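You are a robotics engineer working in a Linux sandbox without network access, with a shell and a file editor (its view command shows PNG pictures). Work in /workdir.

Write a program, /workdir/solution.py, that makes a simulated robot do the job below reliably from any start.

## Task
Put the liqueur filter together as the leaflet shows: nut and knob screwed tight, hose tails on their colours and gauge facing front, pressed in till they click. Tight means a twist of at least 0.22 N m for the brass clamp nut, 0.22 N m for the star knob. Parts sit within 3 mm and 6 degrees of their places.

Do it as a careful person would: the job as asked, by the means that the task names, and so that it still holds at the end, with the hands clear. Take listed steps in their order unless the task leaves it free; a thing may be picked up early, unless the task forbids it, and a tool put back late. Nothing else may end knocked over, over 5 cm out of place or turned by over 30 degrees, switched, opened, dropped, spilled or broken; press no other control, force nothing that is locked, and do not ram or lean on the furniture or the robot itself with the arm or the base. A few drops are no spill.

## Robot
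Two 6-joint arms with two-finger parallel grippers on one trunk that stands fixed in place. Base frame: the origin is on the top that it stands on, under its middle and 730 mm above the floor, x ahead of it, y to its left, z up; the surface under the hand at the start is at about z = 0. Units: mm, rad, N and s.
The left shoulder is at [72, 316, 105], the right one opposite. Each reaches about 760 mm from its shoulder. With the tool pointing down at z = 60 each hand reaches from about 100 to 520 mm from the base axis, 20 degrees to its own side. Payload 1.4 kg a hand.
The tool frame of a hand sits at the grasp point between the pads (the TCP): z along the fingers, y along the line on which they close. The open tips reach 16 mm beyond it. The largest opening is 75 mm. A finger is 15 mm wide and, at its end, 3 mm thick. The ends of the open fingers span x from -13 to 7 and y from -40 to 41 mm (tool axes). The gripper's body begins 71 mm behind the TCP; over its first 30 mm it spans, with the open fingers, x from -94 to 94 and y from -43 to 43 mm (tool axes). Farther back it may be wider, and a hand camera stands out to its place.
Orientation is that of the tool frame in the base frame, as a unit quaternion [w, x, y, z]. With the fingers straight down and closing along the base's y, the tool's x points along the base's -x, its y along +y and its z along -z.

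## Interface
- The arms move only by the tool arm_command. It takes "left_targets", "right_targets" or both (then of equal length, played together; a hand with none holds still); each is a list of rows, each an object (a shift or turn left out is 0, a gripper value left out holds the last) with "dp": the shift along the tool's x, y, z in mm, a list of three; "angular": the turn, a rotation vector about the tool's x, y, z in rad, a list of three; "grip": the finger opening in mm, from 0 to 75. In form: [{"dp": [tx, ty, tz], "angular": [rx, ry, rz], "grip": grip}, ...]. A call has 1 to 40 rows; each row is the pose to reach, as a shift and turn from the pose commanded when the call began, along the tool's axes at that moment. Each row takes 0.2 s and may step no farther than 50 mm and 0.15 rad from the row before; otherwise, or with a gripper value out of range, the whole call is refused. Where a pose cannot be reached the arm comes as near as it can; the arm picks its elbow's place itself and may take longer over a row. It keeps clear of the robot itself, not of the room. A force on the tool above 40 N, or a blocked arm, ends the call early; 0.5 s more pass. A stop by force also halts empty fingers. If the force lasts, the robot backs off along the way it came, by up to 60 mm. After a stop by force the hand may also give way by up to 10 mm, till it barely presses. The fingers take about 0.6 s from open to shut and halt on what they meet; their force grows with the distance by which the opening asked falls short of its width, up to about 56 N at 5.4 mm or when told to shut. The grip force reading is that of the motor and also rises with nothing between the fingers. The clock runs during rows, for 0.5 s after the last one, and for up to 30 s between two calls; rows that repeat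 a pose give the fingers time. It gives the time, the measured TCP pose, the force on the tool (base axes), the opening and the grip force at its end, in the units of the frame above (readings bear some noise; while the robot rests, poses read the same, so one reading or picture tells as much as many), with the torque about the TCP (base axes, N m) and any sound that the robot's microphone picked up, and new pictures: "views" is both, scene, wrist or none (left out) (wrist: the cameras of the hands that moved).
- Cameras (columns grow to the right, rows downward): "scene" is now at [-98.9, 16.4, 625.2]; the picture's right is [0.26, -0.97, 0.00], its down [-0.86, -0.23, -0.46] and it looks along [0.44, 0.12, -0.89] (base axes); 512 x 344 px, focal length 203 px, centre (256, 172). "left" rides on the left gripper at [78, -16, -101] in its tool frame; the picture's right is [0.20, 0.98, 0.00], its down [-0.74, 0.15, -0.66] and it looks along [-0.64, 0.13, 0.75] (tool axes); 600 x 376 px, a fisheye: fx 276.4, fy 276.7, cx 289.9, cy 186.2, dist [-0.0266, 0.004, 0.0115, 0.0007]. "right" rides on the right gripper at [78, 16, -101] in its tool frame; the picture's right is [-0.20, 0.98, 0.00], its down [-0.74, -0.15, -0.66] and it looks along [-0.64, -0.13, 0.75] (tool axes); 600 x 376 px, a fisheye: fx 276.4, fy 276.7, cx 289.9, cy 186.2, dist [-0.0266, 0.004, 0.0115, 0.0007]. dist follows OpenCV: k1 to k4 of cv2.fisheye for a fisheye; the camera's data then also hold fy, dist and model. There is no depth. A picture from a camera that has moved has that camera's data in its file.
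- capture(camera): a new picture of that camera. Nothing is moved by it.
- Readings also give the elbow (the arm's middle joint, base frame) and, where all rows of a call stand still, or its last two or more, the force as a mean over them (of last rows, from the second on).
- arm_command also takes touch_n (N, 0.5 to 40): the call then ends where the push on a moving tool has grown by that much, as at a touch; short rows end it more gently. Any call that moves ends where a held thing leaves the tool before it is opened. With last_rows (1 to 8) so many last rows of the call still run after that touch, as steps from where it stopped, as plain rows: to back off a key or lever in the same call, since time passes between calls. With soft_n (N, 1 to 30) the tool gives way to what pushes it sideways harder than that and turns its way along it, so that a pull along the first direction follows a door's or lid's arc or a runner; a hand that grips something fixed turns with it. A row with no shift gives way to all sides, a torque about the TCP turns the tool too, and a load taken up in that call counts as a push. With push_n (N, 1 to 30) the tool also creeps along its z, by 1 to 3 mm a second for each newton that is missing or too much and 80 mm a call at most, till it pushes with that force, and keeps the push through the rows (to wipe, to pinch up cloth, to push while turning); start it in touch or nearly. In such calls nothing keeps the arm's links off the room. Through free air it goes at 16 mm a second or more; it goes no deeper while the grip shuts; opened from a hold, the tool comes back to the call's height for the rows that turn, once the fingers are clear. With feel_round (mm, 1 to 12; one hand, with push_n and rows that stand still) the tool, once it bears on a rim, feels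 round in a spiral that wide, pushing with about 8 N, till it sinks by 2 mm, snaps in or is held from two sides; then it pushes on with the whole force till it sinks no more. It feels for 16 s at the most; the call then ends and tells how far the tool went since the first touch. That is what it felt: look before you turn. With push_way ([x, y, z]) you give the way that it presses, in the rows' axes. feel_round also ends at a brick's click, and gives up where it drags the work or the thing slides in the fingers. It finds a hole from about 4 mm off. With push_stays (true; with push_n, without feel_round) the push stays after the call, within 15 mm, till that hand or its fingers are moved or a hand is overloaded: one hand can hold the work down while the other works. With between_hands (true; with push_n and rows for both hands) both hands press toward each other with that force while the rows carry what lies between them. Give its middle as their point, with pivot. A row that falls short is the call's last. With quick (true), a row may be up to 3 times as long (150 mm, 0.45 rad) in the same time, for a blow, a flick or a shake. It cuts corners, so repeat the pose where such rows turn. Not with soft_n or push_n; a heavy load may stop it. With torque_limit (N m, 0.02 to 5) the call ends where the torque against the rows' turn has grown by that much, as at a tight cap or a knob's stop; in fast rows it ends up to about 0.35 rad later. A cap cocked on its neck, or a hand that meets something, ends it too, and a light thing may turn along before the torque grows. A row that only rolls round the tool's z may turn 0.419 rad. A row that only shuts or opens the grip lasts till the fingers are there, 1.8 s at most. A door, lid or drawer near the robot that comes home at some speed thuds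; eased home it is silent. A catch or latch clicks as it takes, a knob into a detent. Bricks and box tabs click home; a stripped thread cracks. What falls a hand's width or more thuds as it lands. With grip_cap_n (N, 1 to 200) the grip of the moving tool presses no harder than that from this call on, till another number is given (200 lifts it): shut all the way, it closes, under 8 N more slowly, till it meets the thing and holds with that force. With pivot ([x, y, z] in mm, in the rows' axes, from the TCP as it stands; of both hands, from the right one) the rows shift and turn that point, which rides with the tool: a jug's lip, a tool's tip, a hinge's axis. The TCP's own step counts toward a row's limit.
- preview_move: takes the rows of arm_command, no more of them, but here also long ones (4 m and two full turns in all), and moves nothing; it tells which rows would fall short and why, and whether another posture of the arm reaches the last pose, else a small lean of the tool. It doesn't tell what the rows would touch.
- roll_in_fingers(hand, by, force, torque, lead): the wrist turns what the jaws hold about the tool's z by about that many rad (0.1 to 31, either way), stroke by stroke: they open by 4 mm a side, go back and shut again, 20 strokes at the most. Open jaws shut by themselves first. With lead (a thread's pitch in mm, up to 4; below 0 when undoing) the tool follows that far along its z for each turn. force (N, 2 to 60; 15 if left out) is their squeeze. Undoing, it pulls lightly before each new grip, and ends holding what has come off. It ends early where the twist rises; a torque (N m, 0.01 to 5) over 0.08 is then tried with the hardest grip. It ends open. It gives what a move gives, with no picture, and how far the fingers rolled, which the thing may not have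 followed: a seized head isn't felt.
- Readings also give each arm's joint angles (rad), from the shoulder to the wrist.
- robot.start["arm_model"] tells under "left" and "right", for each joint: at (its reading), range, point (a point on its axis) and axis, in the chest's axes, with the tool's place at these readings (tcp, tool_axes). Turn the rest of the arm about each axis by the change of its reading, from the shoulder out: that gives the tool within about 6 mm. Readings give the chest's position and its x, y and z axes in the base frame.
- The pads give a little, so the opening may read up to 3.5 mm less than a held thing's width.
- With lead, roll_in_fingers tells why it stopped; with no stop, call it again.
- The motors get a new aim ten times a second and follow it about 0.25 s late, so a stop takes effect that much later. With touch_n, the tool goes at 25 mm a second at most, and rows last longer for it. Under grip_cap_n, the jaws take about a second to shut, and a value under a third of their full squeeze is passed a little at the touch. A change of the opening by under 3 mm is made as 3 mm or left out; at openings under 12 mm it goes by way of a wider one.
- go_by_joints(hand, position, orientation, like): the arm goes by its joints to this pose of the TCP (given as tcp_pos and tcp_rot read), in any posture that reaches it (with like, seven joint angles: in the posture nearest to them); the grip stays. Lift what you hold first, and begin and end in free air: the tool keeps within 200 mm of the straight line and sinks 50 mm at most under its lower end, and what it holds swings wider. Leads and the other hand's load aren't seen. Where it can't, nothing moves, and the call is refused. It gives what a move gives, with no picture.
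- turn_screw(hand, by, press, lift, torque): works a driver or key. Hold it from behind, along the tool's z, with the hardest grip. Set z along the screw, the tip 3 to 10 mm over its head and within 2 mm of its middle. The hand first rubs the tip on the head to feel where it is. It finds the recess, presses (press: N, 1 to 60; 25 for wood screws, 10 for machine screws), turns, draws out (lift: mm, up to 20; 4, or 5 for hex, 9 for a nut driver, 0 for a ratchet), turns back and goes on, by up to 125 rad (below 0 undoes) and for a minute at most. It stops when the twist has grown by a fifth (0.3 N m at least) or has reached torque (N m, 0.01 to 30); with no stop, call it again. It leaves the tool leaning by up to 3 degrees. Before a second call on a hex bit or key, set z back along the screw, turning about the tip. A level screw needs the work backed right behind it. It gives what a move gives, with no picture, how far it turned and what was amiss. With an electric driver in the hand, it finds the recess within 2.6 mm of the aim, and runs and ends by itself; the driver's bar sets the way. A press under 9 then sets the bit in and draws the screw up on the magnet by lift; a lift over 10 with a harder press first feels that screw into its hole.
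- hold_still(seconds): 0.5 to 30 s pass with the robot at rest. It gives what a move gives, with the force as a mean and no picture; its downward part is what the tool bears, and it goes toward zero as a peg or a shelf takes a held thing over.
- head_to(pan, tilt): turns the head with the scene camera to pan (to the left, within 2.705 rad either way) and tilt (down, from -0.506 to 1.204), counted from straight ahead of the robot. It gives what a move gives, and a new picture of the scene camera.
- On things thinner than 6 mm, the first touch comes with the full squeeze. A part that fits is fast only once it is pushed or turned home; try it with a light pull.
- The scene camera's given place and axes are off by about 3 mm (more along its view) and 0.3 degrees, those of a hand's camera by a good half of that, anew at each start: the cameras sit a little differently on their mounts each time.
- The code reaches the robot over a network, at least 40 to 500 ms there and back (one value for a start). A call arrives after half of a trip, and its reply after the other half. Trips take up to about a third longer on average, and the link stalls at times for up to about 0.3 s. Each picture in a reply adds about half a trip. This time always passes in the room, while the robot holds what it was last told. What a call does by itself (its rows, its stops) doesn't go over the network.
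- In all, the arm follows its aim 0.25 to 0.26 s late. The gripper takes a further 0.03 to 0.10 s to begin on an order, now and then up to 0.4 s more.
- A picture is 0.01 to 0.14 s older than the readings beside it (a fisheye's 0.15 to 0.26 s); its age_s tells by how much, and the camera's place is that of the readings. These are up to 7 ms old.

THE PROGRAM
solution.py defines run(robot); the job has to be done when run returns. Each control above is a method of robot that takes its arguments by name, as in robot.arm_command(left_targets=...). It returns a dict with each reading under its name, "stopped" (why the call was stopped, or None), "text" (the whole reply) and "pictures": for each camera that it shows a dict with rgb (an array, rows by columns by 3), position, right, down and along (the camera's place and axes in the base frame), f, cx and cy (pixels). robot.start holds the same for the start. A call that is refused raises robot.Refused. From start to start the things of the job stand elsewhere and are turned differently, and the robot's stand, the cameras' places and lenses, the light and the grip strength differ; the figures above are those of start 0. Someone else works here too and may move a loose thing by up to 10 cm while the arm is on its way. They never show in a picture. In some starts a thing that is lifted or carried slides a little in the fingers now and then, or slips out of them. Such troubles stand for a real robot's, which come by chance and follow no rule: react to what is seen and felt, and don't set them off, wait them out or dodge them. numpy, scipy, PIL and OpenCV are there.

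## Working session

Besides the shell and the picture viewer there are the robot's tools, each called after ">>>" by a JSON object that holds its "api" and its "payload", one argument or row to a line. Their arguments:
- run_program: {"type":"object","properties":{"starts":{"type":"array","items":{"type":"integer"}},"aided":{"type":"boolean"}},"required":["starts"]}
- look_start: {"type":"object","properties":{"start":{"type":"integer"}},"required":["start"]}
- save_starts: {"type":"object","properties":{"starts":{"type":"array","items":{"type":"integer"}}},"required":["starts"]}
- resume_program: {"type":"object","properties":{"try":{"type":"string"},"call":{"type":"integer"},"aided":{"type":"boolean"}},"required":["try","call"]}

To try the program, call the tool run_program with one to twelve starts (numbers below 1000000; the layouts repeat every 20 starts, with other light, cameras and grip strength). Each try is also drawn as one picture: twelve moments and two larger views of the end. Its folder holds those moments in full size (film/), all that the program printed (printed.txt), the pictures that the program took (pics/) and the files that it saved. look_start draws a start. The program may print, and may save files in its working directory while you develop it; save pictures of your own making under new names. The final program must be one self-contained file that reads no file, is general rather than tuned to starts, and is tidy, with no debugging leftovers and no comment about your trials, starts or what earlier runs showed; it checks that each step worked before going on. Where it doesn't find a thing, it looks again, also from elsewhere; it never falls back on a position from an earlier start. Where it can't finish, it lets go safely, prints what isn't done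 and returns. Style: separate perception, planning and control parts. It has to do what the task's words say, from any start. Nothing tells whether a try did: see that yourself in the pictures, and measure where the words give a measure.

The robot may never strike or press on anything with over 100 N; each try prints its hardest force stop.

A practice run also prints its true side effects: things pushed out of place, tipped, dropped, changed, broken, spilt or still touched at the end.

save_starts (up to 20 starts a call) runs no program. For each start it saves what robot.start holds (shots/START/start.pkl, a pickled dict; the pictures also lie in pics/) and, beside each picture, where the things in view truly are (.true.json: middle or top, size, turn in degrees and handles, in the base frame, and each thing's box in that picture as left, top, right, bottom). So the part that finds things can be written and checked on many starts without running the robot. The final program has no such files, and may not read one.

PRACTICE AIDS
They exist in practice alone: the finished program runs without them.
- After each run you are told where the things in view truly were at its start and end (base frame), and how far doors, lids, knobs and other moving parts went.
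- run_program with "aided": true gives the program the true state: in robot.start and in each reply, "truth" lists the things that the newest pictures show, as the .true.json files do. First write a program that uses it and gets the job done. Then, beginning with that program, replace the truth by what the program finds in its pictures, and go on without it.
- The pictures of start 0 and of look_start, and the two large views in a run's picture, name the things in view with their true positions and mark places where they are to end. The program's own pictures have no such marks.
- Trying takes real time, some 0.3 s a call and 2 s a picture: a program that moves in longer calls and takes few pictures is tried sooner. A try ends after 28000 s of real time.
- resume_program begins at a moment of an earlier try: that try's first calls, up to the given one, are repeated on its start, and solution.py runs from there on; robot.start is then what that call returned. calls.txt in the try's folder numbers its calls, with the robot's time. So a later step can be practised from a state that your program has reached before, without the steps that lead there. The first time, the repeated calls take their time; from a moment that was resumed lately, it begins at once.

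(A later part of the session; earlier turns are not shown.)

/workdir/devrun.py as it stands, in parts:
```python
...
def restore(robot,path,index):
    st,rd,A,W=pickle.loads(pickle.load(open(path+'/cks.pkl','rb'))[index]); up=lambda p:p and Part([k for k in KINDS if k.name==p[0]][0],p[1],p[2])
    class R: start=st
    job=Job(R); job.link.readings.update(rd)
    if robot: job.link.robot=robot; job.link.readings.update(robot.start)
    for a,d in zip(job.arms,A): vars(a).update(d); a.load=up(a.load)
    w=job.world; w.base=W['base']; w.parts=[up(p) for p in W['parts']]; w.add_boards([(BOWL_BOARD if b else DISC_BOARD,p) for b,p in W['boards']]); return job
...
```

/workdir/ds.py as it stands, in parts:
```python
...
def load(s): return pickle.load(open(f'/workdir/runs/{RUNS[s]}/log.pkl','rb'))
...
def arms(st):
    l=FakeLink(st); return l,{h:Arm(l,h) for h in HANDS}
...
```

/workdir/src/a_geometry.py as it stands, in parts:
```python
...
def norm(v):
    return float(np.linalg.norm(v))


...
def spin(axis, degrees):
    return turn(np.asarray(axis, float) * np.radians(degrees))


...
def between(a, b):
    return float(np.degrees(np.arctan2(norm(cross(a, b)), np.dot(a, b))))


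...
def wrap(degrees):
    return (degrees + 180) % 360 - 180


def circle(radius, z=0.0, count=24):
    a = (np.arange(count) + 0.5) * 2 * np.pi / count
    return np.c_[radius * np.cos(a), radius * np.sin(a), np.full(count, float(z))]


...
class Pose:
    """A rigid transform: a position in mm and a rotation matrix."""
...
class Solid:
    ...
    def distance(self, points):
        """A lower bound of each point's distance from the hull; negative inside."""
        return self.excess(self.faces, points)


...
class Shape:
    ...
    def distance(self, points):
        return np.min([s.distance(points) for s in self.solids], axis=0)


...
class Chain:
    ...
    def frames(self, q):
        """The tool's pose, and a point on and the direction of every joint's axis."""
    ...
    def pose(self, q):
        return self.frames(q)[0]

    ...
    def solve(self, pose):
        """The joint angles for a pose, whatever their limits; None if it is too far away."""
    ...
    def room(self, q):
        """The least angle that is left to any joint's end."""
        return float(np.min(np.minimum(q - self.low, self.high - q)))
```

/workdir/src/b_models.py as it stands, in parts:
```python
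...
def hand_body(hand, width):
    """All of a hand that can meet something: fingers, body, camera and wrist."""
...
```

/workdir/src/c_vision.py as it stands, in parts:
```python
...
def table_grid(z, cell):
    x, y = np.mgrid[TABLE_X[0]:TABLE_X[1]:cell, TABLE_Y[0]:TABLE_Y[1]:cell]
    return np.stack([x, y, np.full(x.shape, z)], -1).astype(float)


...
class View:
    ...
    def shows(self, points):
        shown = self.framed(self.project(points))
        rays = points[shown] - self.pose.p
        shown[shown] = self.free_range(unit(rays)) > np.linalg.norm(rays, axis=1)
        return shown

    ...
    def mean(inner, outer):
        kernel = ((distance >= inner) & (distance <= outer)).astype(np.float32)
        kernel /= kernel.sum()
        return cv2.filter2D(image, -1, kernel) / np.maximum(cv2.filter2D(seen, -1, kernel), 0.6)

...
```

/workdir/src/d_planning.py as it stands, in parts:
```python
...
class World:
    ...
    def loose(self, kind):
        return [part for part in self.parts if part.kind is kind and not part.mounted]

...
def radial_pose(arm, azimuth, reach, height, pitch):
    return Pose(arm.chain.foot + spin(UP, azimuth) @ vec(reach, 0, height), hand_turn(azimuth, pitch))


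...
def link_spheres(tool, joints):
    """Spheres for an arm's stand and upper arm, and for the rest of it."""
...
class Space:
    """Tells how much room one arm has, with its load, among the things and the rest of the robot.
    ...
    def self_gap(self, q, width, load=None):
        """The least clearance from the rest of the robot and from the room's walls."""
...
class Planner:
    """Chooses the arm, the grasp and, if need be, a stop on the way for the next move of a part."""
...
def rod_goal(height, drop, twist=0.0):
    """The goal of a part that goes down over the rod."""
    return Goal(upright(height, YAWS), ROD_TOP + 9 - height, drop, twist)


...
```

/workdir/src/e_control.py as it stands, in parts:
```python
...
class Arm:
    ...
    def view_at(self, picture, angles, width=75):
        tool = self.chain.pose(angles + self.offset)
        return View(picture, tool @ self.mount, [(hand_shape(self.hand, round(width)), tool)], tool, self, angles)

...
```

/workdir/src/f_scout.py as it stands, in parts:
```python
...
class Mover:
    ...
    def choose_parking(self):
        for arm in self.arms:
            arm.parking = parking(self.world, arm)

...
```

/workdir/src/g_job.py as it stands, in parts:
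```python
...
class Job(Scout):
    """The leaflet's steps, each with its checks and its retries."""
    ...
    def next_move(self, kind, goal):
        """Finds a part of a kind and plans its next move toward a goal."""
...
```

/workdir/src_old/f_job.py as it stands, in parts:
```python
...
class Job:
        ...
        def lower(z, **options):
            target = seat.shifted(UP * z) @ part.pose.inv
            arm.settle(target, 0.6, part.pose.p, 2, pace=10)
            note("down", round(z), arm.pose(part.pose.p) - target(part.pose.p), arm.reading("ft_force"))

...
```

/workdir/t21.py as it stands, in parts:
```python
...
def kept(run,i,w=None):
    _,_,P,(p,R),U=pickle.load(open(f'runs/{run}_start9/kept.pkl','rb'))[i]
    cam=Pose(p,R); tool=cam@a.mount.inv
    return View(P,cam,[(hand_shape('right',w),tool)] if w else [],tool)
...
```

View /workdir/v/a.png

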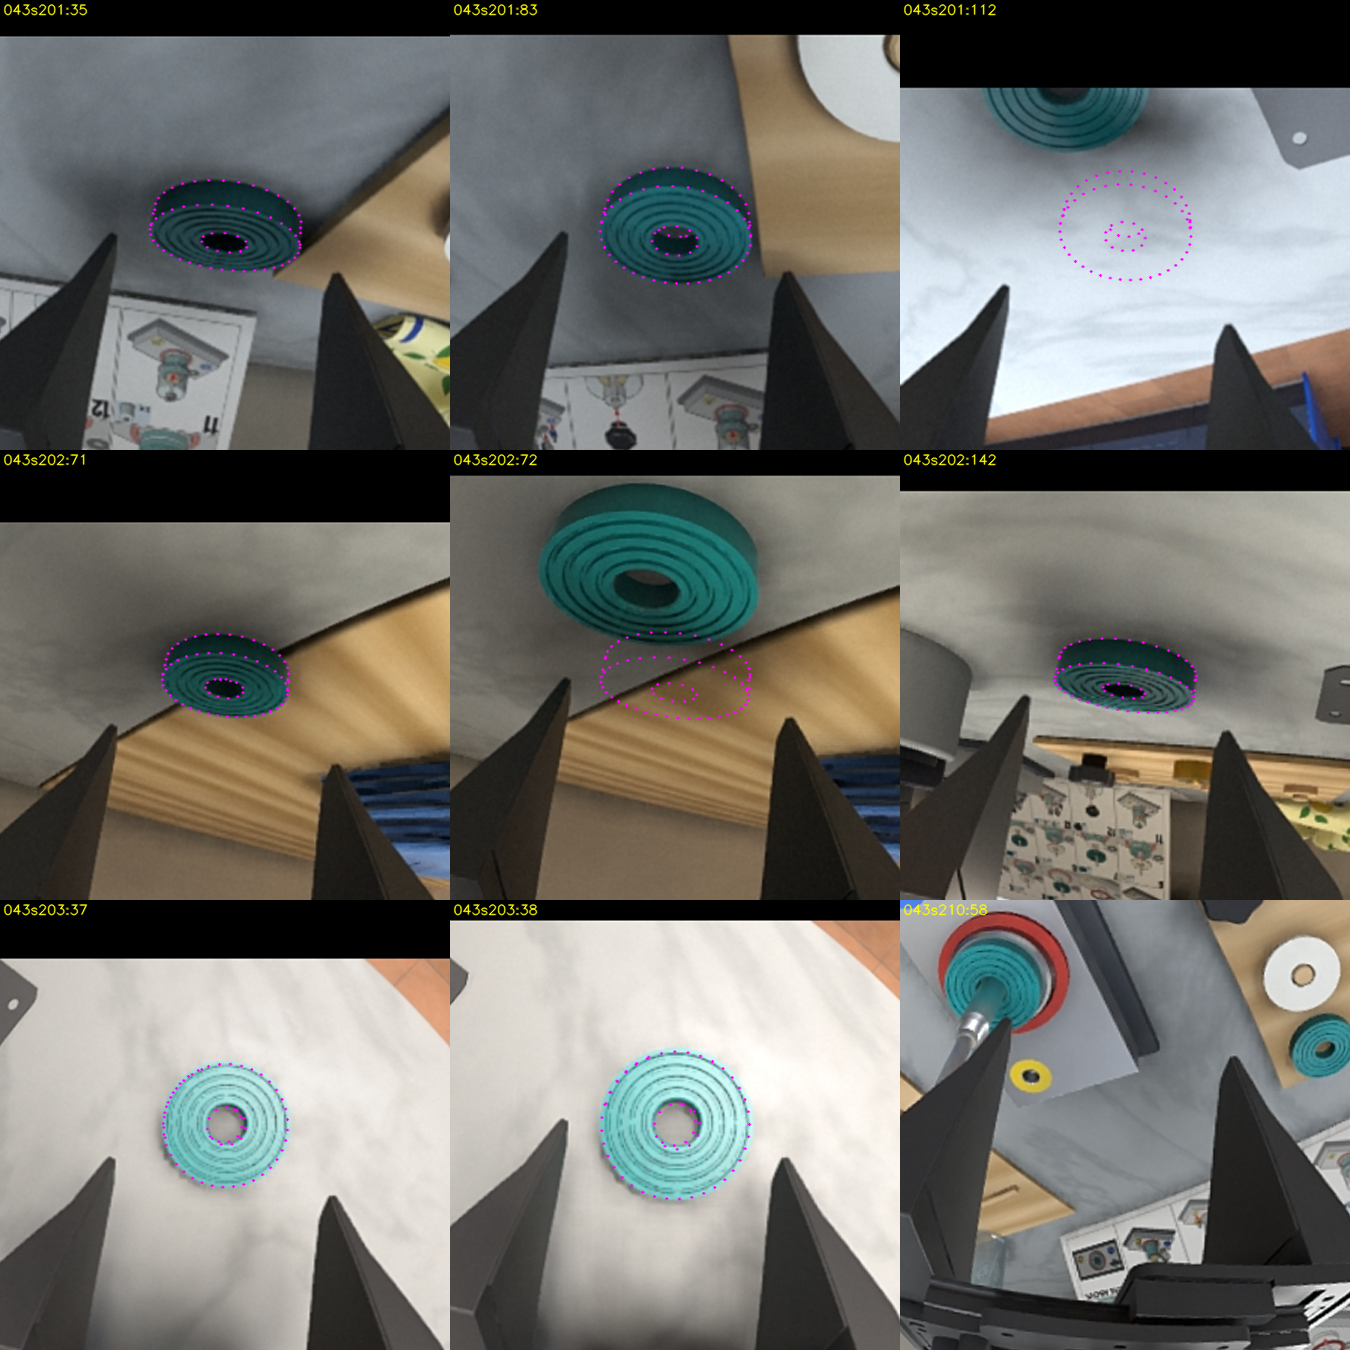

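```bash
cd /workdir && cat > t44.py <<'E'
import devrun,sys,glob; from devrun import *
T=pickle.load(open('truth0.pkl','rb'))
for d in sorted(glob.glob('runs/04[23]_start*')):
    n=int(d.split('start')[1])%20; job=restore(None,d,1); out=[]
    for s,p in job.world.boards:
        x=[x for x in T[n] if x['name']==('bowl board' if s is BOWL_BOARD else 'disc board')]
        if x: out.append((p.p[:2]-x[0]['centre'][:2],round(wrap(p.yaw-x[0]['yaw']-90)),x[0].get('size')))
    print(d,out)
def why(job,arm,q,w):
    tool,joints,_=arm.chain.frames(q); body=hand_body(arm.hand,w); lower,upper=link_spheres(tool,joints)
    print(tool.p,'pitch',round(between(tool.axis,-UP)),np.degrees(q)); print(' own',body.distance(tool.inv(lower[:,:3]))-lower[:,3],'post',(body.distance(tool.inv(HEAD_POST[:,:3]))-HEAD_POST[:,3]).min(), 'self',Space(job.world,arm,other_parked=True).self_gap(q,w))
job=restore(None,'runs/043_start202',9); K=pickle.load(open('runs/043_start202/kept.pkl','rb')); arm=job.arms[0]
for i in (141,142,146,150,154,157,158,159,160): 
    if K[i][5]['items'] and K[i][5]['items'][0][0]=='drain disc': why(job,arm,arm.chain.solve(K[i][5]['tool']),66)
job=restore(None,'runs/043_start201',6); job.choose_parking()
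m=Planner(job.world,job.arms,[]).next_move(job.world.loose(PAD),rod_goal(STACK_HEIGHTS[3],max(SLEEVE_TOP+2-STACK_HEIGHTS[3],4)))
t=m.part.pose@m.grasp.tool
for b in (0,62): why(job,m.arm,m.arm.chain.solve(t@Pose(-UP*b)),75)
E
python3 t44.py; grep -h "would meet" runs/0[34]*/trace.txt | sed 's/.*p\(\[[^]]*\]\).*would meet\([^;]*\);\([^)]*\).*/\1 \2 \3/' | sort | uniq -c | head -40; grep -A12 "893 TROUBLE" runs/043_start202/log.txt | grep -v " rate" | cut -c1-120
```

```text
runs/042_start100 [(array([0., 0.]), 0, [270.0, 218.0, 21.0])]
runs/042_start104 [(array([-3., -3.]), 1, [270.0, 218.0, 21.0])]
runs/042_start105 [(array([-1., -2.]), 0, [260.0, 270.0, 20.0])]
runs/042_start107 [(array([-1., -3.]), 1, [260.0, 270.0, 20.0])]
runs/042_start116 []
runs/042_start119 [(array([-1., -2.]), 0, [270.0, 218.0, 21.0])]
runs/043_start201 [(array([-1.,  1.]), -1, [270.0, 218.0, 21.0])]
runs/043_start202 []
runs/043_start203 [(array([-1.,  1.]), 0, [270.0, 218.0, 21.0])]
runs/043_start206 [(array([-4., -3.]), 0, [270.0, 218.0, 21.0])]
runs/043_start208 [(array([-5.,  0.]), 1, [260.0, 270.0, 20.0])]
runs/043_start210 [(array([1., 3.]), 0, [270.0, 218.0, 21.0])]
[ -4.4 145.   64.5] pitch 42 [137.1 -16.5 136.6  75.  129.8 112.1]
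 own [ 21.6  61.7 112.2  55.6  36.5  48.5  60.8  73.1  85.4  96.5 110.1 123.5] post 45.95176410659934 self 21.62953528815156
[  6.5 135.   46.3] pitch 42 [132.  -17.7 141.3  66.2 130.8 106. ]
 own [ 15.6  62.1 115.8  57.9  38.3  50.3  62.8  75.3  87.8  98.6 122.2 136.4] post 41.591912492508584 self 15.5550360384633
[  6.9 135.8  47.6] pitch 42 [132.1 -18.1 141.3  66.6 130.8 106.1]
 own [ 15.   61.1 114.8  57.   37.4  49.4  62.2  74.9  87.7  97.6 120.8 137. ] post 42.53978125628194 self 14.986888233124745
[ 14.4 129.4  42.1] pitch 41 [128.1 -17.6 142.   63.1 130.8 100.8]
 own [ 13.3  63.3 117.   60.1  40.3  52.3  65.8  79.3  92.7 102.7 117.5 144.1] post 39.39864513465477 self 13.314487926231251
[ 14.4 129.3  42.1] pitch 42 [128.2 -17.5 142.1  63.1 131.  101. ]
 own [ 13.3  63.4 117.1  60.1  40.4  52.4  65.8  79.2  92.6 102.4 118.2 143.7] post 39.220981675976105 self 13.326456089359013
[ 39.7 119.2  83.8] pitch 0 [ 84.5 -12.4 125.4  67.3  90.2  39.2]
 own [ 30.2  73.2 117.2  63.8  48.3  60.3  67.7  75.1  82.5  89.9  97.3 108.7] post 36.45722862698503 self 30.218293085819965
[ 37.5 119.2  49.1] pitch 0 [ 84.9 -10.4 132.   58.8  90.1  40. ]
 own [ 27.2  71.  114.7  61.7  46.4  58.4  64.7  71.   77.3  83.6 101.6 109.2] post 30.09623872725669 self 27.221025921753224
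[ 35.8 117.6  47.9] pitch 0 [ 85.4 -10.6 132.4  58.   90.   40.2]
 own [ 27.6  71.6 115.6  61.9  46.6  58.6  64.7  70.7  76.8  82.8 101.9 108. ] post 27.300486939903834 self 27.300486939903834
[110.7  88.1  60.3] pitch 0 [ 72.6   0.1 119.9  60.2  90.5   7.5]
 own [ 50.4  82.  138.3  74.   54.2  66.2  66.2  66.2  66.2  73.2 116.3 152.2] post 56.35316254228837 self 50.44687527118488
[278.7 373.9  28.2] pitch 28 [-16.2 -21.7 146.1  27.6  89.4  -1.1]
 own [ 73.7  59.6  45.5  27.7   9.9  21.9  51.9  93.8 106.3 101.5  96.6 118.4] post 203.39634851701942 self 9.85448197664806
[250.6 366.4  83. ] pitch 28 [-16.4 -32.7 138.9  45.8  89.3  -1.3]
 own [ 73.7  59.6  45.5  27.7   9.9  21.9  25.4  36.8  80.4 122.2 138.7 142.3] post 203.093443300131 self 9.859041958064807
      1 [ 215.5 -180.7  106.3]  the other arm  short by 5.0 mm and 0.0 rad
      1 [ 215.7 -184.3  102. ]  the other arm  short by 12.0 mm and 0.035 rad
      1 [ 217.4 -182.   122.6]  the other arm  short by 4.0 mm and 0.017 rad
      1 [ 218.  -182.1  116.8]  the other arm  short by 6.0 mm and 0.0 rad
      1 [ 22.8 148.5  43.9]  the robot's body  short by 4.0 mm and 0.0 rad
      1 [ 23.3 148.9  45.2]  the robot's body  short by 4.0 mm and 0.0 rad
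      1 [ 25.7 144.2  42.5]  the robot's body  short by 7.0 mm and 0.035 rad
      1 [ 26.6 144.2  41.2]  the robot's body  short by 8.0 mm and 0.035 rad
      1 [ 294.7 -257.9   84.8]  the robot's body  short by 10.0 mm and 0.035 rad
      1 [ 294.7 -258.4   84.8]  the robot's body  short by 7.0 mm and 0.035 rad
      1 [ 294.9 -258.8   83.7]  the robot's body  short by 8.0 mm and 0.035 rad
      1 [ 295.  -258.6   83.2]  the robot's body  short by 7.0 mm and 0.035 rad
      1 [ 295.  -259.1   84.7]  the robot's body  short by 5.0 mm and 0.017 rad
      1 [ 295.1 -257.4   84. ]  the robot's body  short by 10.0 mm and 0.052 rad
      1 [ 295.1 -257.7   82.3]  the robot's body  short by 9.0 mm and 0.035 rad
      1 [ 295.5 -258.9   83.1]  the robot's body  short by 5.0 mm and 0.017 rad
      1 [ 295.7 -259.    82.4]  the robot's body  short by 4.0 mm and 0.017 rad
      1 [ 295.8 -258.9   83.5]  the robot's body  short by 6.0 mm and 0.017 rad
      1 [ 295.8 -259.2   83.9]  the robot's body  short by 4.0 mm and 0.017 rad
      1 [ 295.8 -259.3   82.4]  the robot's body  short by 4.0 mm and 0.017 rad
      1 [ 295.8 -259.3   82.6]  the robot's body  short by 6.0 mm and 0.017 rad
      1 [ 295.9 -259.    82.3]  the robot's body  short by 7.0 mm and 0.035 rad
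      1 [ 295.9 -259.1   82.6]  the robot's body  short by 12.0 mm and 0.052 rad
      1 [ 295.9 -259.6   82.3]  the robot's body  short by 6.0 mm and 0.017 rad
      1 [ 296.  -258.8   82.7]  the robot's body  short by 9.0 mm and 0.035 rad
      1 [ 296.1 -259.    84.6]  the robot's body  short by 6.0 mm and 0.017 rad
      1 [ 30.  142.7  39.5]  the robot's body  short by 6.0 mm and 0.017 rad
      1 [ 30.  142.9  39.7]  the robot's body  short by 5.0 mm and 0.017 rad
      1 [ 57.8 450.   75.3]  the robot's body  short by 8.0 mm and 0.0 rad
      1 [ 58.1 449.5  74.7]  the robot's body  short by 6.0 mm and 0.017 rad
      1 [ 65.8 446.5  46.2]  the robot's body  short by 3.0 mm and 0.017 rad
      1 [ 68.6 449.3  37.6]  the robot's body  short by 4.0 mm and 0.017 rad
      1 [ 81.3 458.   36.1]  the robot's body  short by 7.0 mm and 0.035 rad
      1 [ 84.6 438.4  65.5]  the robot's body  short by 9.0 mm and 0.017 rad
      1 [ 85.1 438.2  63.2]  the robot's body  short by 7.0 mm and 0.0 rad
      1 [ 87.1 449.4  71.3]  the robot's body  short by 7.0 mm and 0.035 rad
      1 [ 89.2 447.   76.4]  the robot's body  short by 6.0 mm and 0.0 rad
      1 [123.6 125.9 153.9]  the other arm  short by 4.0 mm and 0.017 rad
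      1 [246.8 365.3  85.3]  the robot's body  short by 5.0 mm and 0.0 rad
  893 TROUBLE stack drain disc 4 the fingers missed the drain disc
  899 located 0.77 [ 307.2 -185.2    0.1] -17.17 #155 #156
  914 found drain disc [(([ 37.9, 119.4,   7.5]), 0)]
  914 plan drain disc [ 37.9 119.4   7.5] left 2.73 (0, 8.5) 75 table
  929 see drain disc 0.96 0.95 1.00 [-2.2 -0.6  0.8 -0.   0.  -0. ] #157
  934 see drain disc 0.95 0.93 1.00 [-0.5 -0.2  0.4 -0.   0.   0. ] #158
  939 at [-0.2 -0.5 -0.3 -0.2 -0.1 -0.1]
  940 width 57.00 26.50
  942 load 0.81 0.86 [-0.2 -0.1  0.4  0.3 -0.1  0. ] #159
  944 load 0.86 0.85 [ 0.6 -0.3  0.6  1.8  5.7 -0.1] #160
  956    TRUE let go drain disc [ 1.6  3.5 -2. ] tilt 0 yaw -46 [0.0, 10.0]
  956 see drain disc 0.95 0.95 1.00 [ 0.7  1.  -0.1  0.1 -0.2 -0. ] #161
```

```bash
cd /workdir && cat > t45.py <<'E'
import devrun,sys,glob; from devrun import *
for d,ck,idx in (('043_start202',3,(45,78,109)),('043_start208',7,(89,91,93))):
    job=restore(None,'runs/'+d,ck); K=pickle.load(open('runs/'+d+'/kept.pkl','rb'))
    for i in idx:
        t=K[i][5]['tool']; a=K[i][5]['angles']; arm=min(job.arms,key=lambda r:norm(r.chain.pose(a+r.offset).p-t.p))
        print(d,i,arm.hand,t.p,round(between(t.axis,-UP)),np.degrees(a),np.degrees(arm.room(a+arm.offset)))
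    print(np.degrees(arm.chain.low),np.degrees(arm.chain.high))
E
python3 t45.py; grep -A8 -E "^ +(262|491) TROUBLE" runs/043_start20[28]/log.txt | cut -d- -f2- | cut -c1-130;  grep -B14 -E "^ +(491) TROUBLE" runs/043_start208/log.txt | cut -c1-120; grep -B10 "262 TROUBLE" runs/043_start202/log.txt | grep plan
```

```text
043_start202 45 left [ 294.  -155.8  200.3] 35 [61.2 39.4 37.3 70.9 88.5 -1. ] 17.146555650875676
043_start202 78 left [ 296.5 -158.4  202.7] 36 [61.1 39.  38.  69.4 88.5 -0.9] 18.570372083298484
043_start202 109 left [ 296.6 -156.9  200.1] 35 [61.  39.5 37.4 70.3 88.1 -1.3] 17.749946051463212
[-148.  -88.    2.  -88.    2. -118.] [173. 118. 175.  88. 178. 118.]
043_start208 89 left [ 284.6 -122.3  201.5] 28 [63.2 36.3 39.3 74.3 92.4  5.3] 13.694031141185127
043_start208 91 left [ 293.7 -143.9  183.4] 27 [63.2 46.  26.4 78.3 91.7  5.4] 9.737267427820175
043_start208 93 left [ 292.4 -143.4  193.4] 28 [63.1 46.7 22.6 80.4 91.2  5.5] 7.638095690700699
[-148.  -88.    2.  -88.    2. -118.] [173. 118. 175.  88. 178. 118.]
runs/043_start202/log.txt:  262 TROUBLE stack drain disc 1 a straight move is out of reach
  269 located 0.83 [ 307.1 -185.2    0.1] -17.20
  273 load 0.84 0.82 [-0.  -0.2  1.6 -0.1  0.3  0.1] #47
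  285    TRUE let go drain disc [ 0.3  0.6 -0.2] tilt 0 yaw 160 [0.0, 10.0]
  285 see drain disc 0.91 0.88 1.00 [ 0.2  0.4 -1.   0.5  0.  -0. ] #48
  285 plan drain disc [359.8  19.9  12. ] right 0.81 (35, 8.5) 75 direct
  293 see drain disc 0.93 0.96 1.00 [-1.6  3.7  3.4  0.2 -0.1 -0. ] #49
  301 see drain disc 0.92 0.96 1.00 [ 0.  -0.4  0.2  0.1  0.   0. ] #50
  306 at [-0.6  1.3 -0.6  0.2 -0.1  0. ]
-
runs/043_start208/log.txt:  491 TROUBLE stack drain disc 3 a straight move is out of reach
  499 located 0.67 [ 296.7 -143.4    0.1] 2.01
  506 load 0.91 0.82 [-0.   0.   0.1  0.   0.1 -0. ] #95
  506 base 0.75 0.38 [-2.   2.1  2.6 -0.4  0.7  0. ] #96
  510 load 0.86 0.82 [-0.  0. -0. -0. -0.  0.] #97
  510 base 0.70 0.36 [ 0.5  0.3  3.7 -0.4  0.7  0. ] #98
  510 off [ 0.1 -0.1 -9.5  1.1  0.3  0.1]
  514 load 0.90 0.82 [ 0.1 -0.  -0.1  0.1  0.  -0. ] #99
  514 base 0.77 0.34 [-0.2  0.8  1.8 -0.2  0.8  0.1] #100
  453 plan drain disc [405.2 232.9   9.8] left 0.30 (28, 8.5) 75 direct
  462 see drain disc 0.92 0.93 1.00 [ 1.7 -0.9  1.9  0.   0.2  0. ] #86
  467 see drain disc 0.92 0.92 1.00 [-0.2  0.2  0.2  0.1  0.1 -0. ] #87
  472 at [-0.   0.4 -1.2 -0.1  0.2  0.2]
  474 width 52.70 29.30
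  476 load 0.92 0.82 [ 0.4 -0.2 -0.4  0.2 -0.2 -0.1] #88
  482 load 0.90 0.82 [ 0.   0.1  0.1 -0.1  0.2  0. ] #89
  482 base 0.75 0.38 [-0.7 -2.8  2.1 -0.4  0.7  0.1] #90
  487 load 0.86 0.82 [-0.   0.  -0.1 -0.1 -0.1  0.1] #91
  487 base 0.72 0.36 [-0.5 -0.3  2.7 -0.4  0.6 -0. ] #92
  487 off [ 0.6  1.6 -6.8  1.   0.1  0. ]
  491 load 0.88 0.82 [ 0. -0. -0. -0.  0.  0.] #93
  491 base 0.75 0.36 [ 2.1 -2.3  7.6 -0.9  0.4 -0. ] #94
  491 off [-2.4  3.3 -1.6  0.3  0.5  0. ]
  491 TROUBLE stack drain disc 3 a straight move is out of reach
  234 plan drain disc [360.3 109.5  10.4] left 0.80 (35, 8.5) 75 direct
```

```bash
cd /workdir && cat > cover.py <<'E'
import devrun,sys,glob; from devrun import *
job=restore(None,'runs/043_start210',8); K=pickle.load(open('runs/043_start210/kept.pkl','rb')); P=dict(K[0][2]); P['rgb']=np.zeros((376,600,3),np.uint8)
def views(stations,aside):
    out=[]
    for arm,side in zip(job.arms,(1,-1)):
        for az,(reach,h,pitch,*roll) in stations:
            for lean in (0,3,6,9):
                p=radial_pose(arm,side*(az+aside),reach,h,pitch+lean); p=Pose(p.p,p.R@spin(UP,side*(roll or [0])[0])); q=arm.joints(p)
                if q is not None: break
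            if q is None or Space(job.world,arm,other_parked=True).gap(q,75)<20: print('no',arm.hand,az+aside,reach,h,pitch,roll,q is None); continue
            out.append(arm.view_at(P,q-arm.offset))
    return out
def cover(V):
    G=table_grid(0,20); c=np.zeros(G.shape[:2],int); ring=circle(29,4,12)
    for v in V:
        pts=(G[:,:,None]+ring).reshape(-1,3); sh=v.shows(pts).reshape(*G.shape[:2],-1).mean(-1)
        c+=(sh>.7)&(np.linalg.norm(G-v.pose.p,axis=-1)<480)
    for i in range(G.shape[0]-1,-1,-1): print('%4d '%G[i,0,0]+''.join(('#' if min(norm(G[i,j,:2]-f) for f in ((60,300),(60,-300),(0,0)))<70 else '.' if c[i,j]==0 else str(min(c[i,j],9))) for j in range(G.shape[1]-1,-1,-1)))
if __name__=='__main__':
    cover(views(Job.INNER+Job.OUTER,14)+views(Job.INNER+Job.OUTER,-14))
E
python3 cover.py
```

```text
no right 49 230 205 19 [] False
no right 44 165 170 0 [] False
no right 99 165 170 0 [] False
no right 139 165 170 0 [] False
no left -99 165 170 0 [] False
no right -99 165 170 0 [] False
no right 71 165 170 0 [] False
no right 111 165 170 0 [] False
 520 .......33334667566555566543111......1136777666664445555432221...........
 500 .....2333556777667888777776531....1113677776667766655555543211..........
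 480 ....12245777878888888877777752112223556778887777666775556543221.........
 460 ....13567887999988999998888666535545677788887888776776656664221.........
 440 ...1246888999999889999988887778757767777888888887777666776663222........
 420 113555788999999988999998887778998888777688888888778766777765532221......
 400 244568779999999978999998886789999998787768888988778667777765552222......
 380 3456788799999998789999987768999999998866677779887786677777655532221.....
 360 4556888779999998889999877567999999999976656678888886777776654443222.....
 340 55578898799999989999987775679999999998876577777787877777765444432221....
 320 66667889879999987988887777689999999999866677777766777777664443333332....
 300 777778889999998667777777778999999999999766655444444457776543344443321...
 280 788877889889864445544455678999999999999655444444443333565534444443321...
 260 688888888767554445444444668999999998899865444444433333354444444443331...
 240 768888888664554443444444447888788787788644444444333333324444444443331...
 220 777689998744434433344333455788866777887764333443333322222344444433331...
 200 777779996544433222223333455667766666776654433322322222222234443333332...
 180 7777888855444321....12344667778888887776644331....1122222223433333331...
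 160 77778876453332........23346667788887766664321.......11111211222222221...
 140 6677776554332..........234444467887665555331.........1111111122222221...
 120 777676655433.....###...12444444444554444432....###....11111111111111....
 100 666676655542....#####...1344444422444444421...#####....1111111111111....
  80 666777555532...#######..1334444332344443321..#######.....11111111111....
  60 445677655431...#######..12334433###44433311..#######......1111111111....
  40 445666554442...#######..1233343#####433331...#######.......11111111.....
  20 444666555433....#####...113323#######33331....#####.....................
   0 444565555533.....###......1333#######34321.....###......................
 -20 5666655555442............12333#######3332...............................
 -40 66655555544431...........112222#####22221...............................
 -60 6655555554443321..........112222###222211...............................
 -80 555545544444333211........112222222222211...............................
-100 4333344444443332211111....11222222222221................................
```

```bash
cd /workdir && python3 - <<'E'
from cover import *
C=(180,130,-25)
cover(views(((-95,C),(-35,C),(25,C),(85,C),(145,C)),0))
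E
```

```text
no left -95 180 130 -25 [] True
no left -35 180 130 -25 [] True
no left 25 180 130 -25 [] True
no left 85 180 130 -25 [] True
no left 145 180 130 -25 [] True
no right -95 180 130 -25 [] False
no right 25 180 130 -25 [] False
no right 85 180 130 -25 [] False
no right 145 180 130 -25 [] False
 520 ...................................................1111.................
 500 ..................................................111111................
 480 ..................................................1111111...............
 460 ..................................................11111111..............
 440 ..................................................111111111.............
 420 .................................................11111111111............
 400 .................................................111111111111...........
 380 ........................................11......1111111111111...........
 360 ......................................11111.....11111111111111..........
 340 .....................................111111.....11111111111111..........
 320 .....................................1111111...111111111111111..........
 300 ........................1.............111111.1111111111111111...........
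 280 ........................11.............1111111111111111111111...........
 260 ........................111............111111111111111111111............
 240 ........................11111...........11111111111111111111............
 220 .......................111111111.......11111111111111111111.............
 200 .......................11111111111111..1111111111111111111..............
 180 .......................11111111111111111111111111111....................
 160 .......................1111111111111111111111111........................
 140 .......................1111111111111111111111...........................
 120 .................###...11111111111111111111....###......................
 100 ................#####...11111111111111111.....#####.....................
  80 ...............#######...111111111111111.....#######....................
  60 ...............#######.....11111###111.......#######....................
  40 ...............#######........1#####1........#######....................
  20 ................#####.........#######.........#####.....................
   0 .................###..........#######..........###......................
 -20 ..............................#######...................................
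 -40 ...............................#####....................................
 -60 ................................###.....................................
 -80 ........................................................................
-100 ........................................................................
```

```bash
cd /workdir && python3 - <<'E'
from cover import *
C=(165,165,0,95); D=(165,165,0,-95)
cover(views(((-85,C),(-25,C),(35,C),(95,D),(35,D)),0)); print(); 
E
```

```text
no right 95 165 165 0 [-95] False
no right 35 165 165 0 [-95] False
 520 .......1111111........111111111...1111111111........111111111111........
 500 ...11111111111........1111111111.111111111111.......11111111111111......
 480 .2221111111111........11111111112111111111111.......11111111111111......
 460 22222111111111.......111111111112211111111121.......11111111111111......
 440 2222221111111.......1122111111122211111111222.......11111111111111......
 420 2222221111111......111222111112222211111122221......11111111111111......
 400 2222222111111.....11112222111122222211112222221......1111111111111......
 380 2222222211111....1111222222111222222111222222211.....111111111111.......
 360 222222222111111.111112222221111222221112222222111..11111111111111.......
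 340 12222222221111111111122222221111111111222222221111.11111111111111.......
 320 1112222222211111111112222222111.....1122222222111111111111111111........
 300 111122222222111111111222222111........122222221111111111111111..........
 280 111111222222211111112222211111.......111122222211111111111111...........
 260 11111112222222111111221111111.........111112222111111111111.............
 240 11111111222222211111111111111111.....111111111211111111111..............
 220 ......111222222211.11111112222111221111122221111111111111...............
 200 ......11112222222221111122222233222222222222211211111111................
 180 .......111122222333323322222233333223322222221121111111.................
 160 ......111111222333443433332223333444422222223222211111..................
 140 ....1111111113333344455532332344444443344333322221111...................
 120 ...11111111123333###455553344344444454443344433###2221..................
 100 .111111111222234#####6655444545444445443333443#####2111.................
  80 111111122221223#######66544443544444433333344#######1111................
  60 111222222211122#######6655444334###4233333343#######11111...............
  40 222222222211222#######665544432#####233333443#######111111..............
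  20 2222222221112224#####566554443#######333334433#####22111111.............
   0 12222222111222244###5556654433#######2333344233###222111111.............
 -20 122222211122222333555545645433#######233343322333222211111..............
 -40 1122222111222112333343345554321#####2223343222332222211111..............
 -60 11121211122222123333223344421111###1112334222212222221111...............
 -80 1111...11222221223322222354111111..111124321111122221111................
-100 111....11222222223222222232111111..111113211111112221111................
```

```bash
cd /workdir && awk '/STEP 12/{f=1} f' runs/043_start208/log.txt | grep -vE " rate |stroke |twist " | cut -c1-125
```

```text
 1011 STEP 12 put on the bowl t=1010.6
 1011 plan bowl [ 446.5 -534.2   53.5] right 0.80 (28, 95) 52 direct
 1016 see bowl 0.62 0.46 0.89 [-4.8  5.3  7.6 -0.1 -0.3 -0. ] #153
 1021 see bowl 0.65 0.53 0.91 [-3.3  1.   1.9 -0.2  0.5 -0. ] #154
 1026 at [ 0.3 -0.1  2.2 -0.  -0.3 -0.1]
 1027 width 27.50 29.00
 1029 load 0.52 0.77 [ 0.  -0.4 -0.1  0.3  0.2 -0.2] #155
 1036 load 0.66 0.77 [ 0.  -0.1  0.1  0.2 -0.1 -0.1] #156
 1036 base 0.68 0.22 [ 1.3 -0.   0.4 -0.1  0.5 -0.2] #157
 1040 load 0.60 0.77 [ 0.4 -0.2 -0.2  0.1  0.2 -0.1] #158
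 1040 base 0.72 0.23 [-1.3  0.9  0.7 -0.1  0.5  0.3] #159
 1040 off [-3.6 -4.2 -3.7 -0.9  1.  -0.3]
 1044 load 0.63 0.77 [-0.2  0.1  0.1 -0.  -0.1  0. ] #160
 1044 base 0.69 0.22 [ 1.2  0.2  0.6 -0.   0.5 -0.2] #161
 1044 off [-0.9 -0.2  0.3 -0.   0.2  0.2]
 1044    TRUE lined bowl [  2.1   1.9 222. ] tilt 0 yaw -101 [169.0, 275.0]
 1050 load 0.60 0.77 [-0.   0.  -0.   0.  -0.1 -0. ] #162
 1050 base 0.47 0.24 [-0.6  0.4  0.6  0.4 -0.   0.4] #163
 1054 load 0.60 0.77 [ 0.1 -0.  -0.2  0.  -0.  -0. ] #164
 1054 base 0.53 0.24 [ 0.1 -0.4  0.3 -0.2  0.3 -0.2] #165
 1054 off [-1.3 -0.4  0.3  0.6 -0.   0.1]
 1058 load 0.59 0.77 [-0.  -0.   0.1  0.   0.  -0. ] #166
 1058 base 0.48 0.24 [-0.3  0.3  0.5  0.3  0.1  0.2] #167
 1058 off [ 0.9 -0.7 -1.  -0.6  0.1 -0.3]
 1062 load 0.59 0.77 [ 0.1  0.  -0.1 -0.  -0.   0. ] #168
 1062 base 0.53 0.24 [ 0.2 -0.1  0.1  0.   0.  -0.2] #169
 1062 off [ 0.1  0.2  0.6  0.3 -0.   0.2]
 1062    TRUE lined bowl [  2.    0.9 138. ] tilt 0 yaw -101 [85.0, 191.0]
 1067 load 0.61 0.77 [-0.3  0.1  0.4 -0.1 -0.   0. ] #170
 1067 down 20 -0.79 0.10 [0.6, 0.0, -1.5]
 1072 load 0.55 0.77 [-0.3  0.4  0.3 -0.2 -0.1  0.1] #171
 1072 down 0.00 1.75 0.28 [0.0, 0.6, -1.8]
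 1076    TRUE let go bowl [ 1.  1. 97.] tilt 0 yaw -101 [45.0, 150.0]
 1076 base 0.87 0.16 [-0.1  0.5 -0.5  0.2  0.   0.4] #172
 1076 seated 1.00 0.59 0.87 [-1.   0.4  1.3  0.1  0.8  0.2] #173
 1076 STEP 13 start the star knob t=1075.8
 1076 plan star knob [224.6   6.   21.1] right 0.19 (20, 14) 60 direct
 1080 see star knob 0.86 0.89 1.00 [-1.4  2.7  2.7  0.   0.  -0.5] #174
 1085 see star knob 0.79 0.83 1.00 [-1.1 -0.1  0.8  0.1 -0.  -1. ] #175
 1089 at [ 0.4 -0.3 -0.9 -0.   0.1 -0. ]
 1091 width 39.00 29.80
 1093 load 0.76 0.91 [-0.5  0.   0.1 -0.1 -0.4 -0.1] #176
 1098 load 0.75 0.91 [-0.3  0.   0.4 -0.1 -0.2 -0.1] #177
 1098 base 0.76 0.23 [-0.3 -1.5  0.2  0.2  0.3 -0.3] #178
 1098 neck 0.71 1.00 [0.2 0.3 0.5] #179
 1102 load 0.78 0.89 [-0.  -0.  -0.  -0.  -0.2 -0.1] #180
 1102 base 0.77 0.23 [-0.2 -0.3  0.7  0.1  0.5 -0.1] #181
 1102 neck 0.76 0.80 [0.1 0.2 0.1] #182
 1102 off [ 0.1 -0.4 -1.1  0.3 -0.1  0.1]
 1102    TRUE lined star knob [  1.  -0. 182.] tilt 1 yaw -28 [168.0, 195.0]
 1108 knob at [-0.3  0.3  8. ]
 1114 rise 0.00
 1120    TRUE let go star knob [  0.   0. 170.] tilt 0 yaw -98 [157.0, 183.0]
 1120 STEP 14 tighten the star knob t=1119.5
 1120 strokes right 6 90
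 1125 base 0.93 0.12 [0.  0.3 0.5 0.3 0.1 0. ] #183
 1379 STEP 15 press in the gauge t=1378.7
 1379 plan gauge [ 253.4 -557.3   39.1] right 1.44 (0, 90, -8) 64 direct
 1385 see gauge 0.90 0.86 1.00 [-0.3  5.6  4.8 -0.   0.1  0.2] #184
 1390 see gauge 0.89 0.84 1.00 [ 0.8 -1.1  1.6 -0.   0.   0.1] #185
 1394 at [ 0.6 -0.   0.5 -0.2 -0.1 -0.1]
 1396 width 43.60 25.70
 1398 load 0.77 0.90 [ 0.3 -0.2 -0.3 -0.2  0.7 -0.1] #186
 1410 load 0.78 0.89 [-0.3 -0.   0.3 -0.1 -0.   0. ] #187
 1410 base 0.81 0.33 [1.  0.2 1.7 0.1 0.7 0.1] #188
 1415 load 0.75 0.89 [ 0.2  0.3 -0.1 -0.6  0.2  0.2] #189
 1415 base 0.83 0.35 [-0.4  0.3  1.7 -0.2  0.6  0.1] #190
 1415 off [-1.5  0.  -0.3  0.2  0.8 -0.1]
 1419 load 0.74 0.89 [ 0.1 -0.2  0.1  0.4  0.2 -0.1] #191
 1419 base 0.82 0.35 [-0.  -0.5  2.  -0.3  0.6 -0.1] #192
 1419 off [ 0.9  0.3 -0.7 -0.  -0.4 -0. ]
 1423 load 0.77 0.89 [-0.1  0.2 -0.1 -0.3 -0.2  0. ] #193
 1423 base 0.84 0.36 [ 0.5 -0.1  2.2 -0.1  0.6 -0.1] #194
 1423 off [-1.5 -0.6 -0.2 -0.2  0.4  0. ]
 1427 load 0.74 0.89 [ 0.1  0.   0.1 -0.   0.1  0. ] #195
 1427 base 0.84 0.35 [ 0.3 -0.1  2.1 -0.1  0.6  0. ] #196
 1427 off [ 0.  -0.   0.3  0.1  0.1 -0.1]
 1427    TRUE lined gauge [-0.1 -1.2 83. ] tilt 0 yaw 1 [47.0, 118.0]
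 1433 entered 2.88
 1435 press 6 [-1.3  1.7 -0.4  0.2  0.2  0.2] [-0.8, 0.6, 6.2]
 1437 press 12 [-2.1  2.2 -0.9  0.3  0.4  0.3] [-0.1, 1.3, 12.2]
 1439 press 17 [-2.4  2.1 -1.6  0.5  0.4  0.3] [0.6, 1.3, 13.8]
 1441 press 22 [-2.8  2.1 -1.9  0.3  0.5  0.3] [-0.7, -0.2, 15.5]
 1443 HEARD snap
 1443 press 27 [-3.2  2.6 -3.1  0.3  0.8  0.2] [-1.4, -0.4, 19.5]
 1449    TRUE let go gauge [-0.1 -0.2 64. ] tilt 0 yaw 1 [29.0, 100.0]
 1449 base 0.85 0.31 [-1.   0.1  1.3 -0.3  0.8  0.1] #197
 1449 seated 0.75 0.82 1.00 [ 0.4  1.1 -1.9  0.4 -0.   0.5] #198
 1449 STEP 16 press in the blue tail t=1449.2
 1449 plan blue tail [ 248.2 -346.3   14.6] right 8.53 (62, 9.5) 44 stand
 1466 see blue tail 0.80 0.65 1.00 [ 1.2  1.8 -0.4 -1.2  0.4  3.1] #199
 1471 see blue tail 0.81 0.64 1.00 [ 0.6 -0.5 -1.4 -1.2 -0.   0.1] #200
 1476 at [-0.7  0.6  1.1  0.4 -0.   0. ]
 1478 width 22.60 29.10
 1480 load 0.62 0.77 [-0.6 -0.6  0.6  0.3 -1.9 -0.4] #201
 1491 load 0.71 0.81 [ 0.   0.3 -0.3 -0.5 -1.   0.8] #202
 1491 base 0.68 0.22 [ 2.7  5.2 -0.2  0.4  0.2 -2.4] #203
 1495 load 0.74 0.81 [-0.6  0.3  1.  -0.6 -0.5  0.9] #204
 1495 base 0.52 0.22 [-2.  -1.5  0.3 -0.   0.4  0.9] #205
 1495 off [ 0.7  0.5 -2.8  1.1  0.7 -0.7]
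 1499 load 0.69 0.82 [ 0.3  0.2 -0.5 -0.  -0.1  0.1] #206
 1499 base 0.61 0.25 [ 2.1  0.3 -0.   0.6  0.5  0.8] #207
 1499 off [-3.4 -2.1  0.  -0.4  0.4 -1. ]
 1503 load 0.75 0.81 [-0.4  0.2  0.5 -0.  -0.1  0.1] #208
 1503 base 0.61 0.24 [-0.7 -0.   0.1  0.4  0.5  0.4] #209
 1503 off [ 0.8  1.   0.3  0.3 -0.2 -0.2]
 1507 load 0.73 0.82 [ 0.2 -0.  -0.2  0.1 -0.1 -0.2] #210
 1507 base 0.60 0.24 [-0.1 -0.2 -0.1  0.5  0.6 -0. ] #211
 1507 off [-1.1  0.4 -0.5  0.1 -0.3  0.1]
 1507    TRUE lined blue tail [-0.8  0.2 68. ] tilt 5 yaw -139 [42.0, 93.0]
 1514 entered 5.25
 1517    TRUE let go blue tail [-3.6 -3.1 -3.1] tilt 0 yaw -139 [29.0, 77.0]
 1517 see blue tail 0.69 0.53 1.00 [-1.3 -2.1 -4.4 -0.8 -0.3 -0. ] #212
 1517 plan blue tail [ 378.2 -165.8   51.7] right 4.65 (-10, 9.5) 44 direct
 1531 see blue tail 0.82 0.84 1.00 [-2.7 -0.2 -2.6 -0.1  0.1 -0. ] #213
 1536 see blue tail 0.82 0.87 1.00 [ 0.6  0.1  2.6  0.2 -0.  -0. ] #214
 1540 at [ 0.1  0.  -1.3 -0.2 -0.  -0.1]
 1542 width 23.20 30.10
 1544 load 0.82 0.65 [ 1.4 -0.2 -0.3 -1.   0.7 -0.2] #215
 1554 load 0.77 0.64 [ 0.5  0.  -1.1  0.7 -0.5  0.1] #216
 1554 base 0.86 0.12 [-1.8 -1.2  0.7  0.2  0.3  0.3] #217
 1558 load 0.70 0.68 [ 0.3  0.1 -0.6  0.  -0.3  0. ] #218
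 1558 base 0.93 0.09 [ 0.5 -0.7  0.5 -0.   0.2 -0.1] #219
 1558 TROUBLE press in the blue tail the base is not where it was
 1571 located 0.58 [ 297.5 -144.3    0. ] 1.80
 1578 load 0.70 0.64 [-0.3 -0.4  0.1  0.6 -0.2  0.1] #220
 1578 base 0.87 0.21 [-0.1 -1.   0.2 -0.4  0.3  0. ] #221
 1582 load 0.57 0.64 [ 0.3  0.2 -0.  -0.4  0.3 -0.1] #222
 1582 base 0.93 0.18 [-0.1  0.5  0.4 -0.5  0.2 -0. ] #223
 1582 off [ 0.2 -0.7 -0.7  0.2  0.2 -0.3]
 1582    TRUE lined blue tail [ 0.1 -0.2 68. ] tilt 0 yaw -138 [43.0, 92.0]
 1589 entered 8.46
 1593 pushed 6.93
 1595 press 6 [ 0.5 -0.5  5.5  0.  -0.1 -0. ] [1.1, -3.2, 13.9]
 1597 press 12 [ 0.3 -1.   4.  -0.1 -0.1  0.1] [0.5, -1.4, 19.8]
 1599 HEARD snap
 1599 press 17 [ 0.  -2.  -1.2 -0.5  0.  -0.1] [-0.2, -2.3, 18.3]
 1605    TRUE let go blue tail [ 0.1 -0.2 53. ] tilt 1 yaw -138 [29.0, 77.0]
 1605 base 0.99 0.19 [-0.2 -0.5 -0.3 -0.1  0.4 -0. ] #224
 1605 seated 0.85 0.61 1.00 [-0.2 -0.4 -0.1 -0.1  0.   0.1] #225
 1605 STEP 17 press in the yellow tail t=1604.7
 1605 plan yellow tail [ 254.8 -486.5   23.7] right 3.52 (0, 9.5) 44 direct
 1612 see yellow tail 0.89 0.90 1.00 [-0.8  5.7  9.6 -0.1  0.2  0. ] #226
 1616 see yellow tail 0.87 0.85 1.00 [ 0.  -0.3 -0.3  0.1  0.  -0. ] #227
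 1621 at [-0.   0.5 -0.7  0.2  0.1  0.1]
 1623 width 23.20 30.70
 1625 load 0.90 0.60 [-1.3 -0.2  0.1  0.3  0.9 -0. ] #228
 1632 load 0.84 0.61 [-0.2 -0.   0.4 -0.2  0.4  0. ] #229
 1632 base 0.90 0.16 [-0.6 -1.7  1.5 -0.1 -0.1 -0.1] #230
 1636 load 0.75 0.62 [ 0.3 -0.  -0.4 -0.4  0.2  0. ] #231
 1636 base 0.92 0.14 [ 0.1  1.7  1.4  0.5 -0.1 -0. ] #232
 1636 off [-0.7 -0.5  1.2 -0.   0.5 -0.1]
 1640 load 0.80 0.61 [-0.1 -0.1 -0.   0.2  0.2 -0. ] #233
 1640 base 0.93 0.14 [ 0.3 -0.4  1.1  0.3 -0.1 -0. ] #234
 1640 off [-0.1  0.4 -1.  -0.2  0.2  0. ]
 1640    TRUE lined yellow tail [-0.8  0.2 70. ] tilt 2 yaw -1 [45.0, 95.0]
 1646 entered 7.29
 1651 pushed 4.74
 1653 press 6 [ 0.4  0.9  3.6  0.1 -0.3  0.1] [2.7, 0.3, 9.2]
 1655 press 12 [ 0.3  0.6  2.4  0.2 -0.2  0. ] [0.1, 0.5, 14.3]
 1657 press 17 [ 0.4  1.2  1.1  0.3 -0.2  0. ] [-0.6, 0.3, 18.3]
 1659 HEARD snap
 1659 press 22 [ 0.2  1.5 -2.5  0.3 -0.2  0. ] [1.4, 1.3, 21.9]
 1665    TRUE let go yellow tail [-0.8  0.2 53. ] tilt 3 yaw -1 [28.0, 78.0]
 1665 base 0.91 0.15 [-0.8 -0.   1.5  0.5 -0.   0. ] #235
 1665 seated 0.88 0.77 1.00 [ 0.4  0.1 -0.9  0.3 -0.6 -0.5] #236
 1665 END t=1664.7
```

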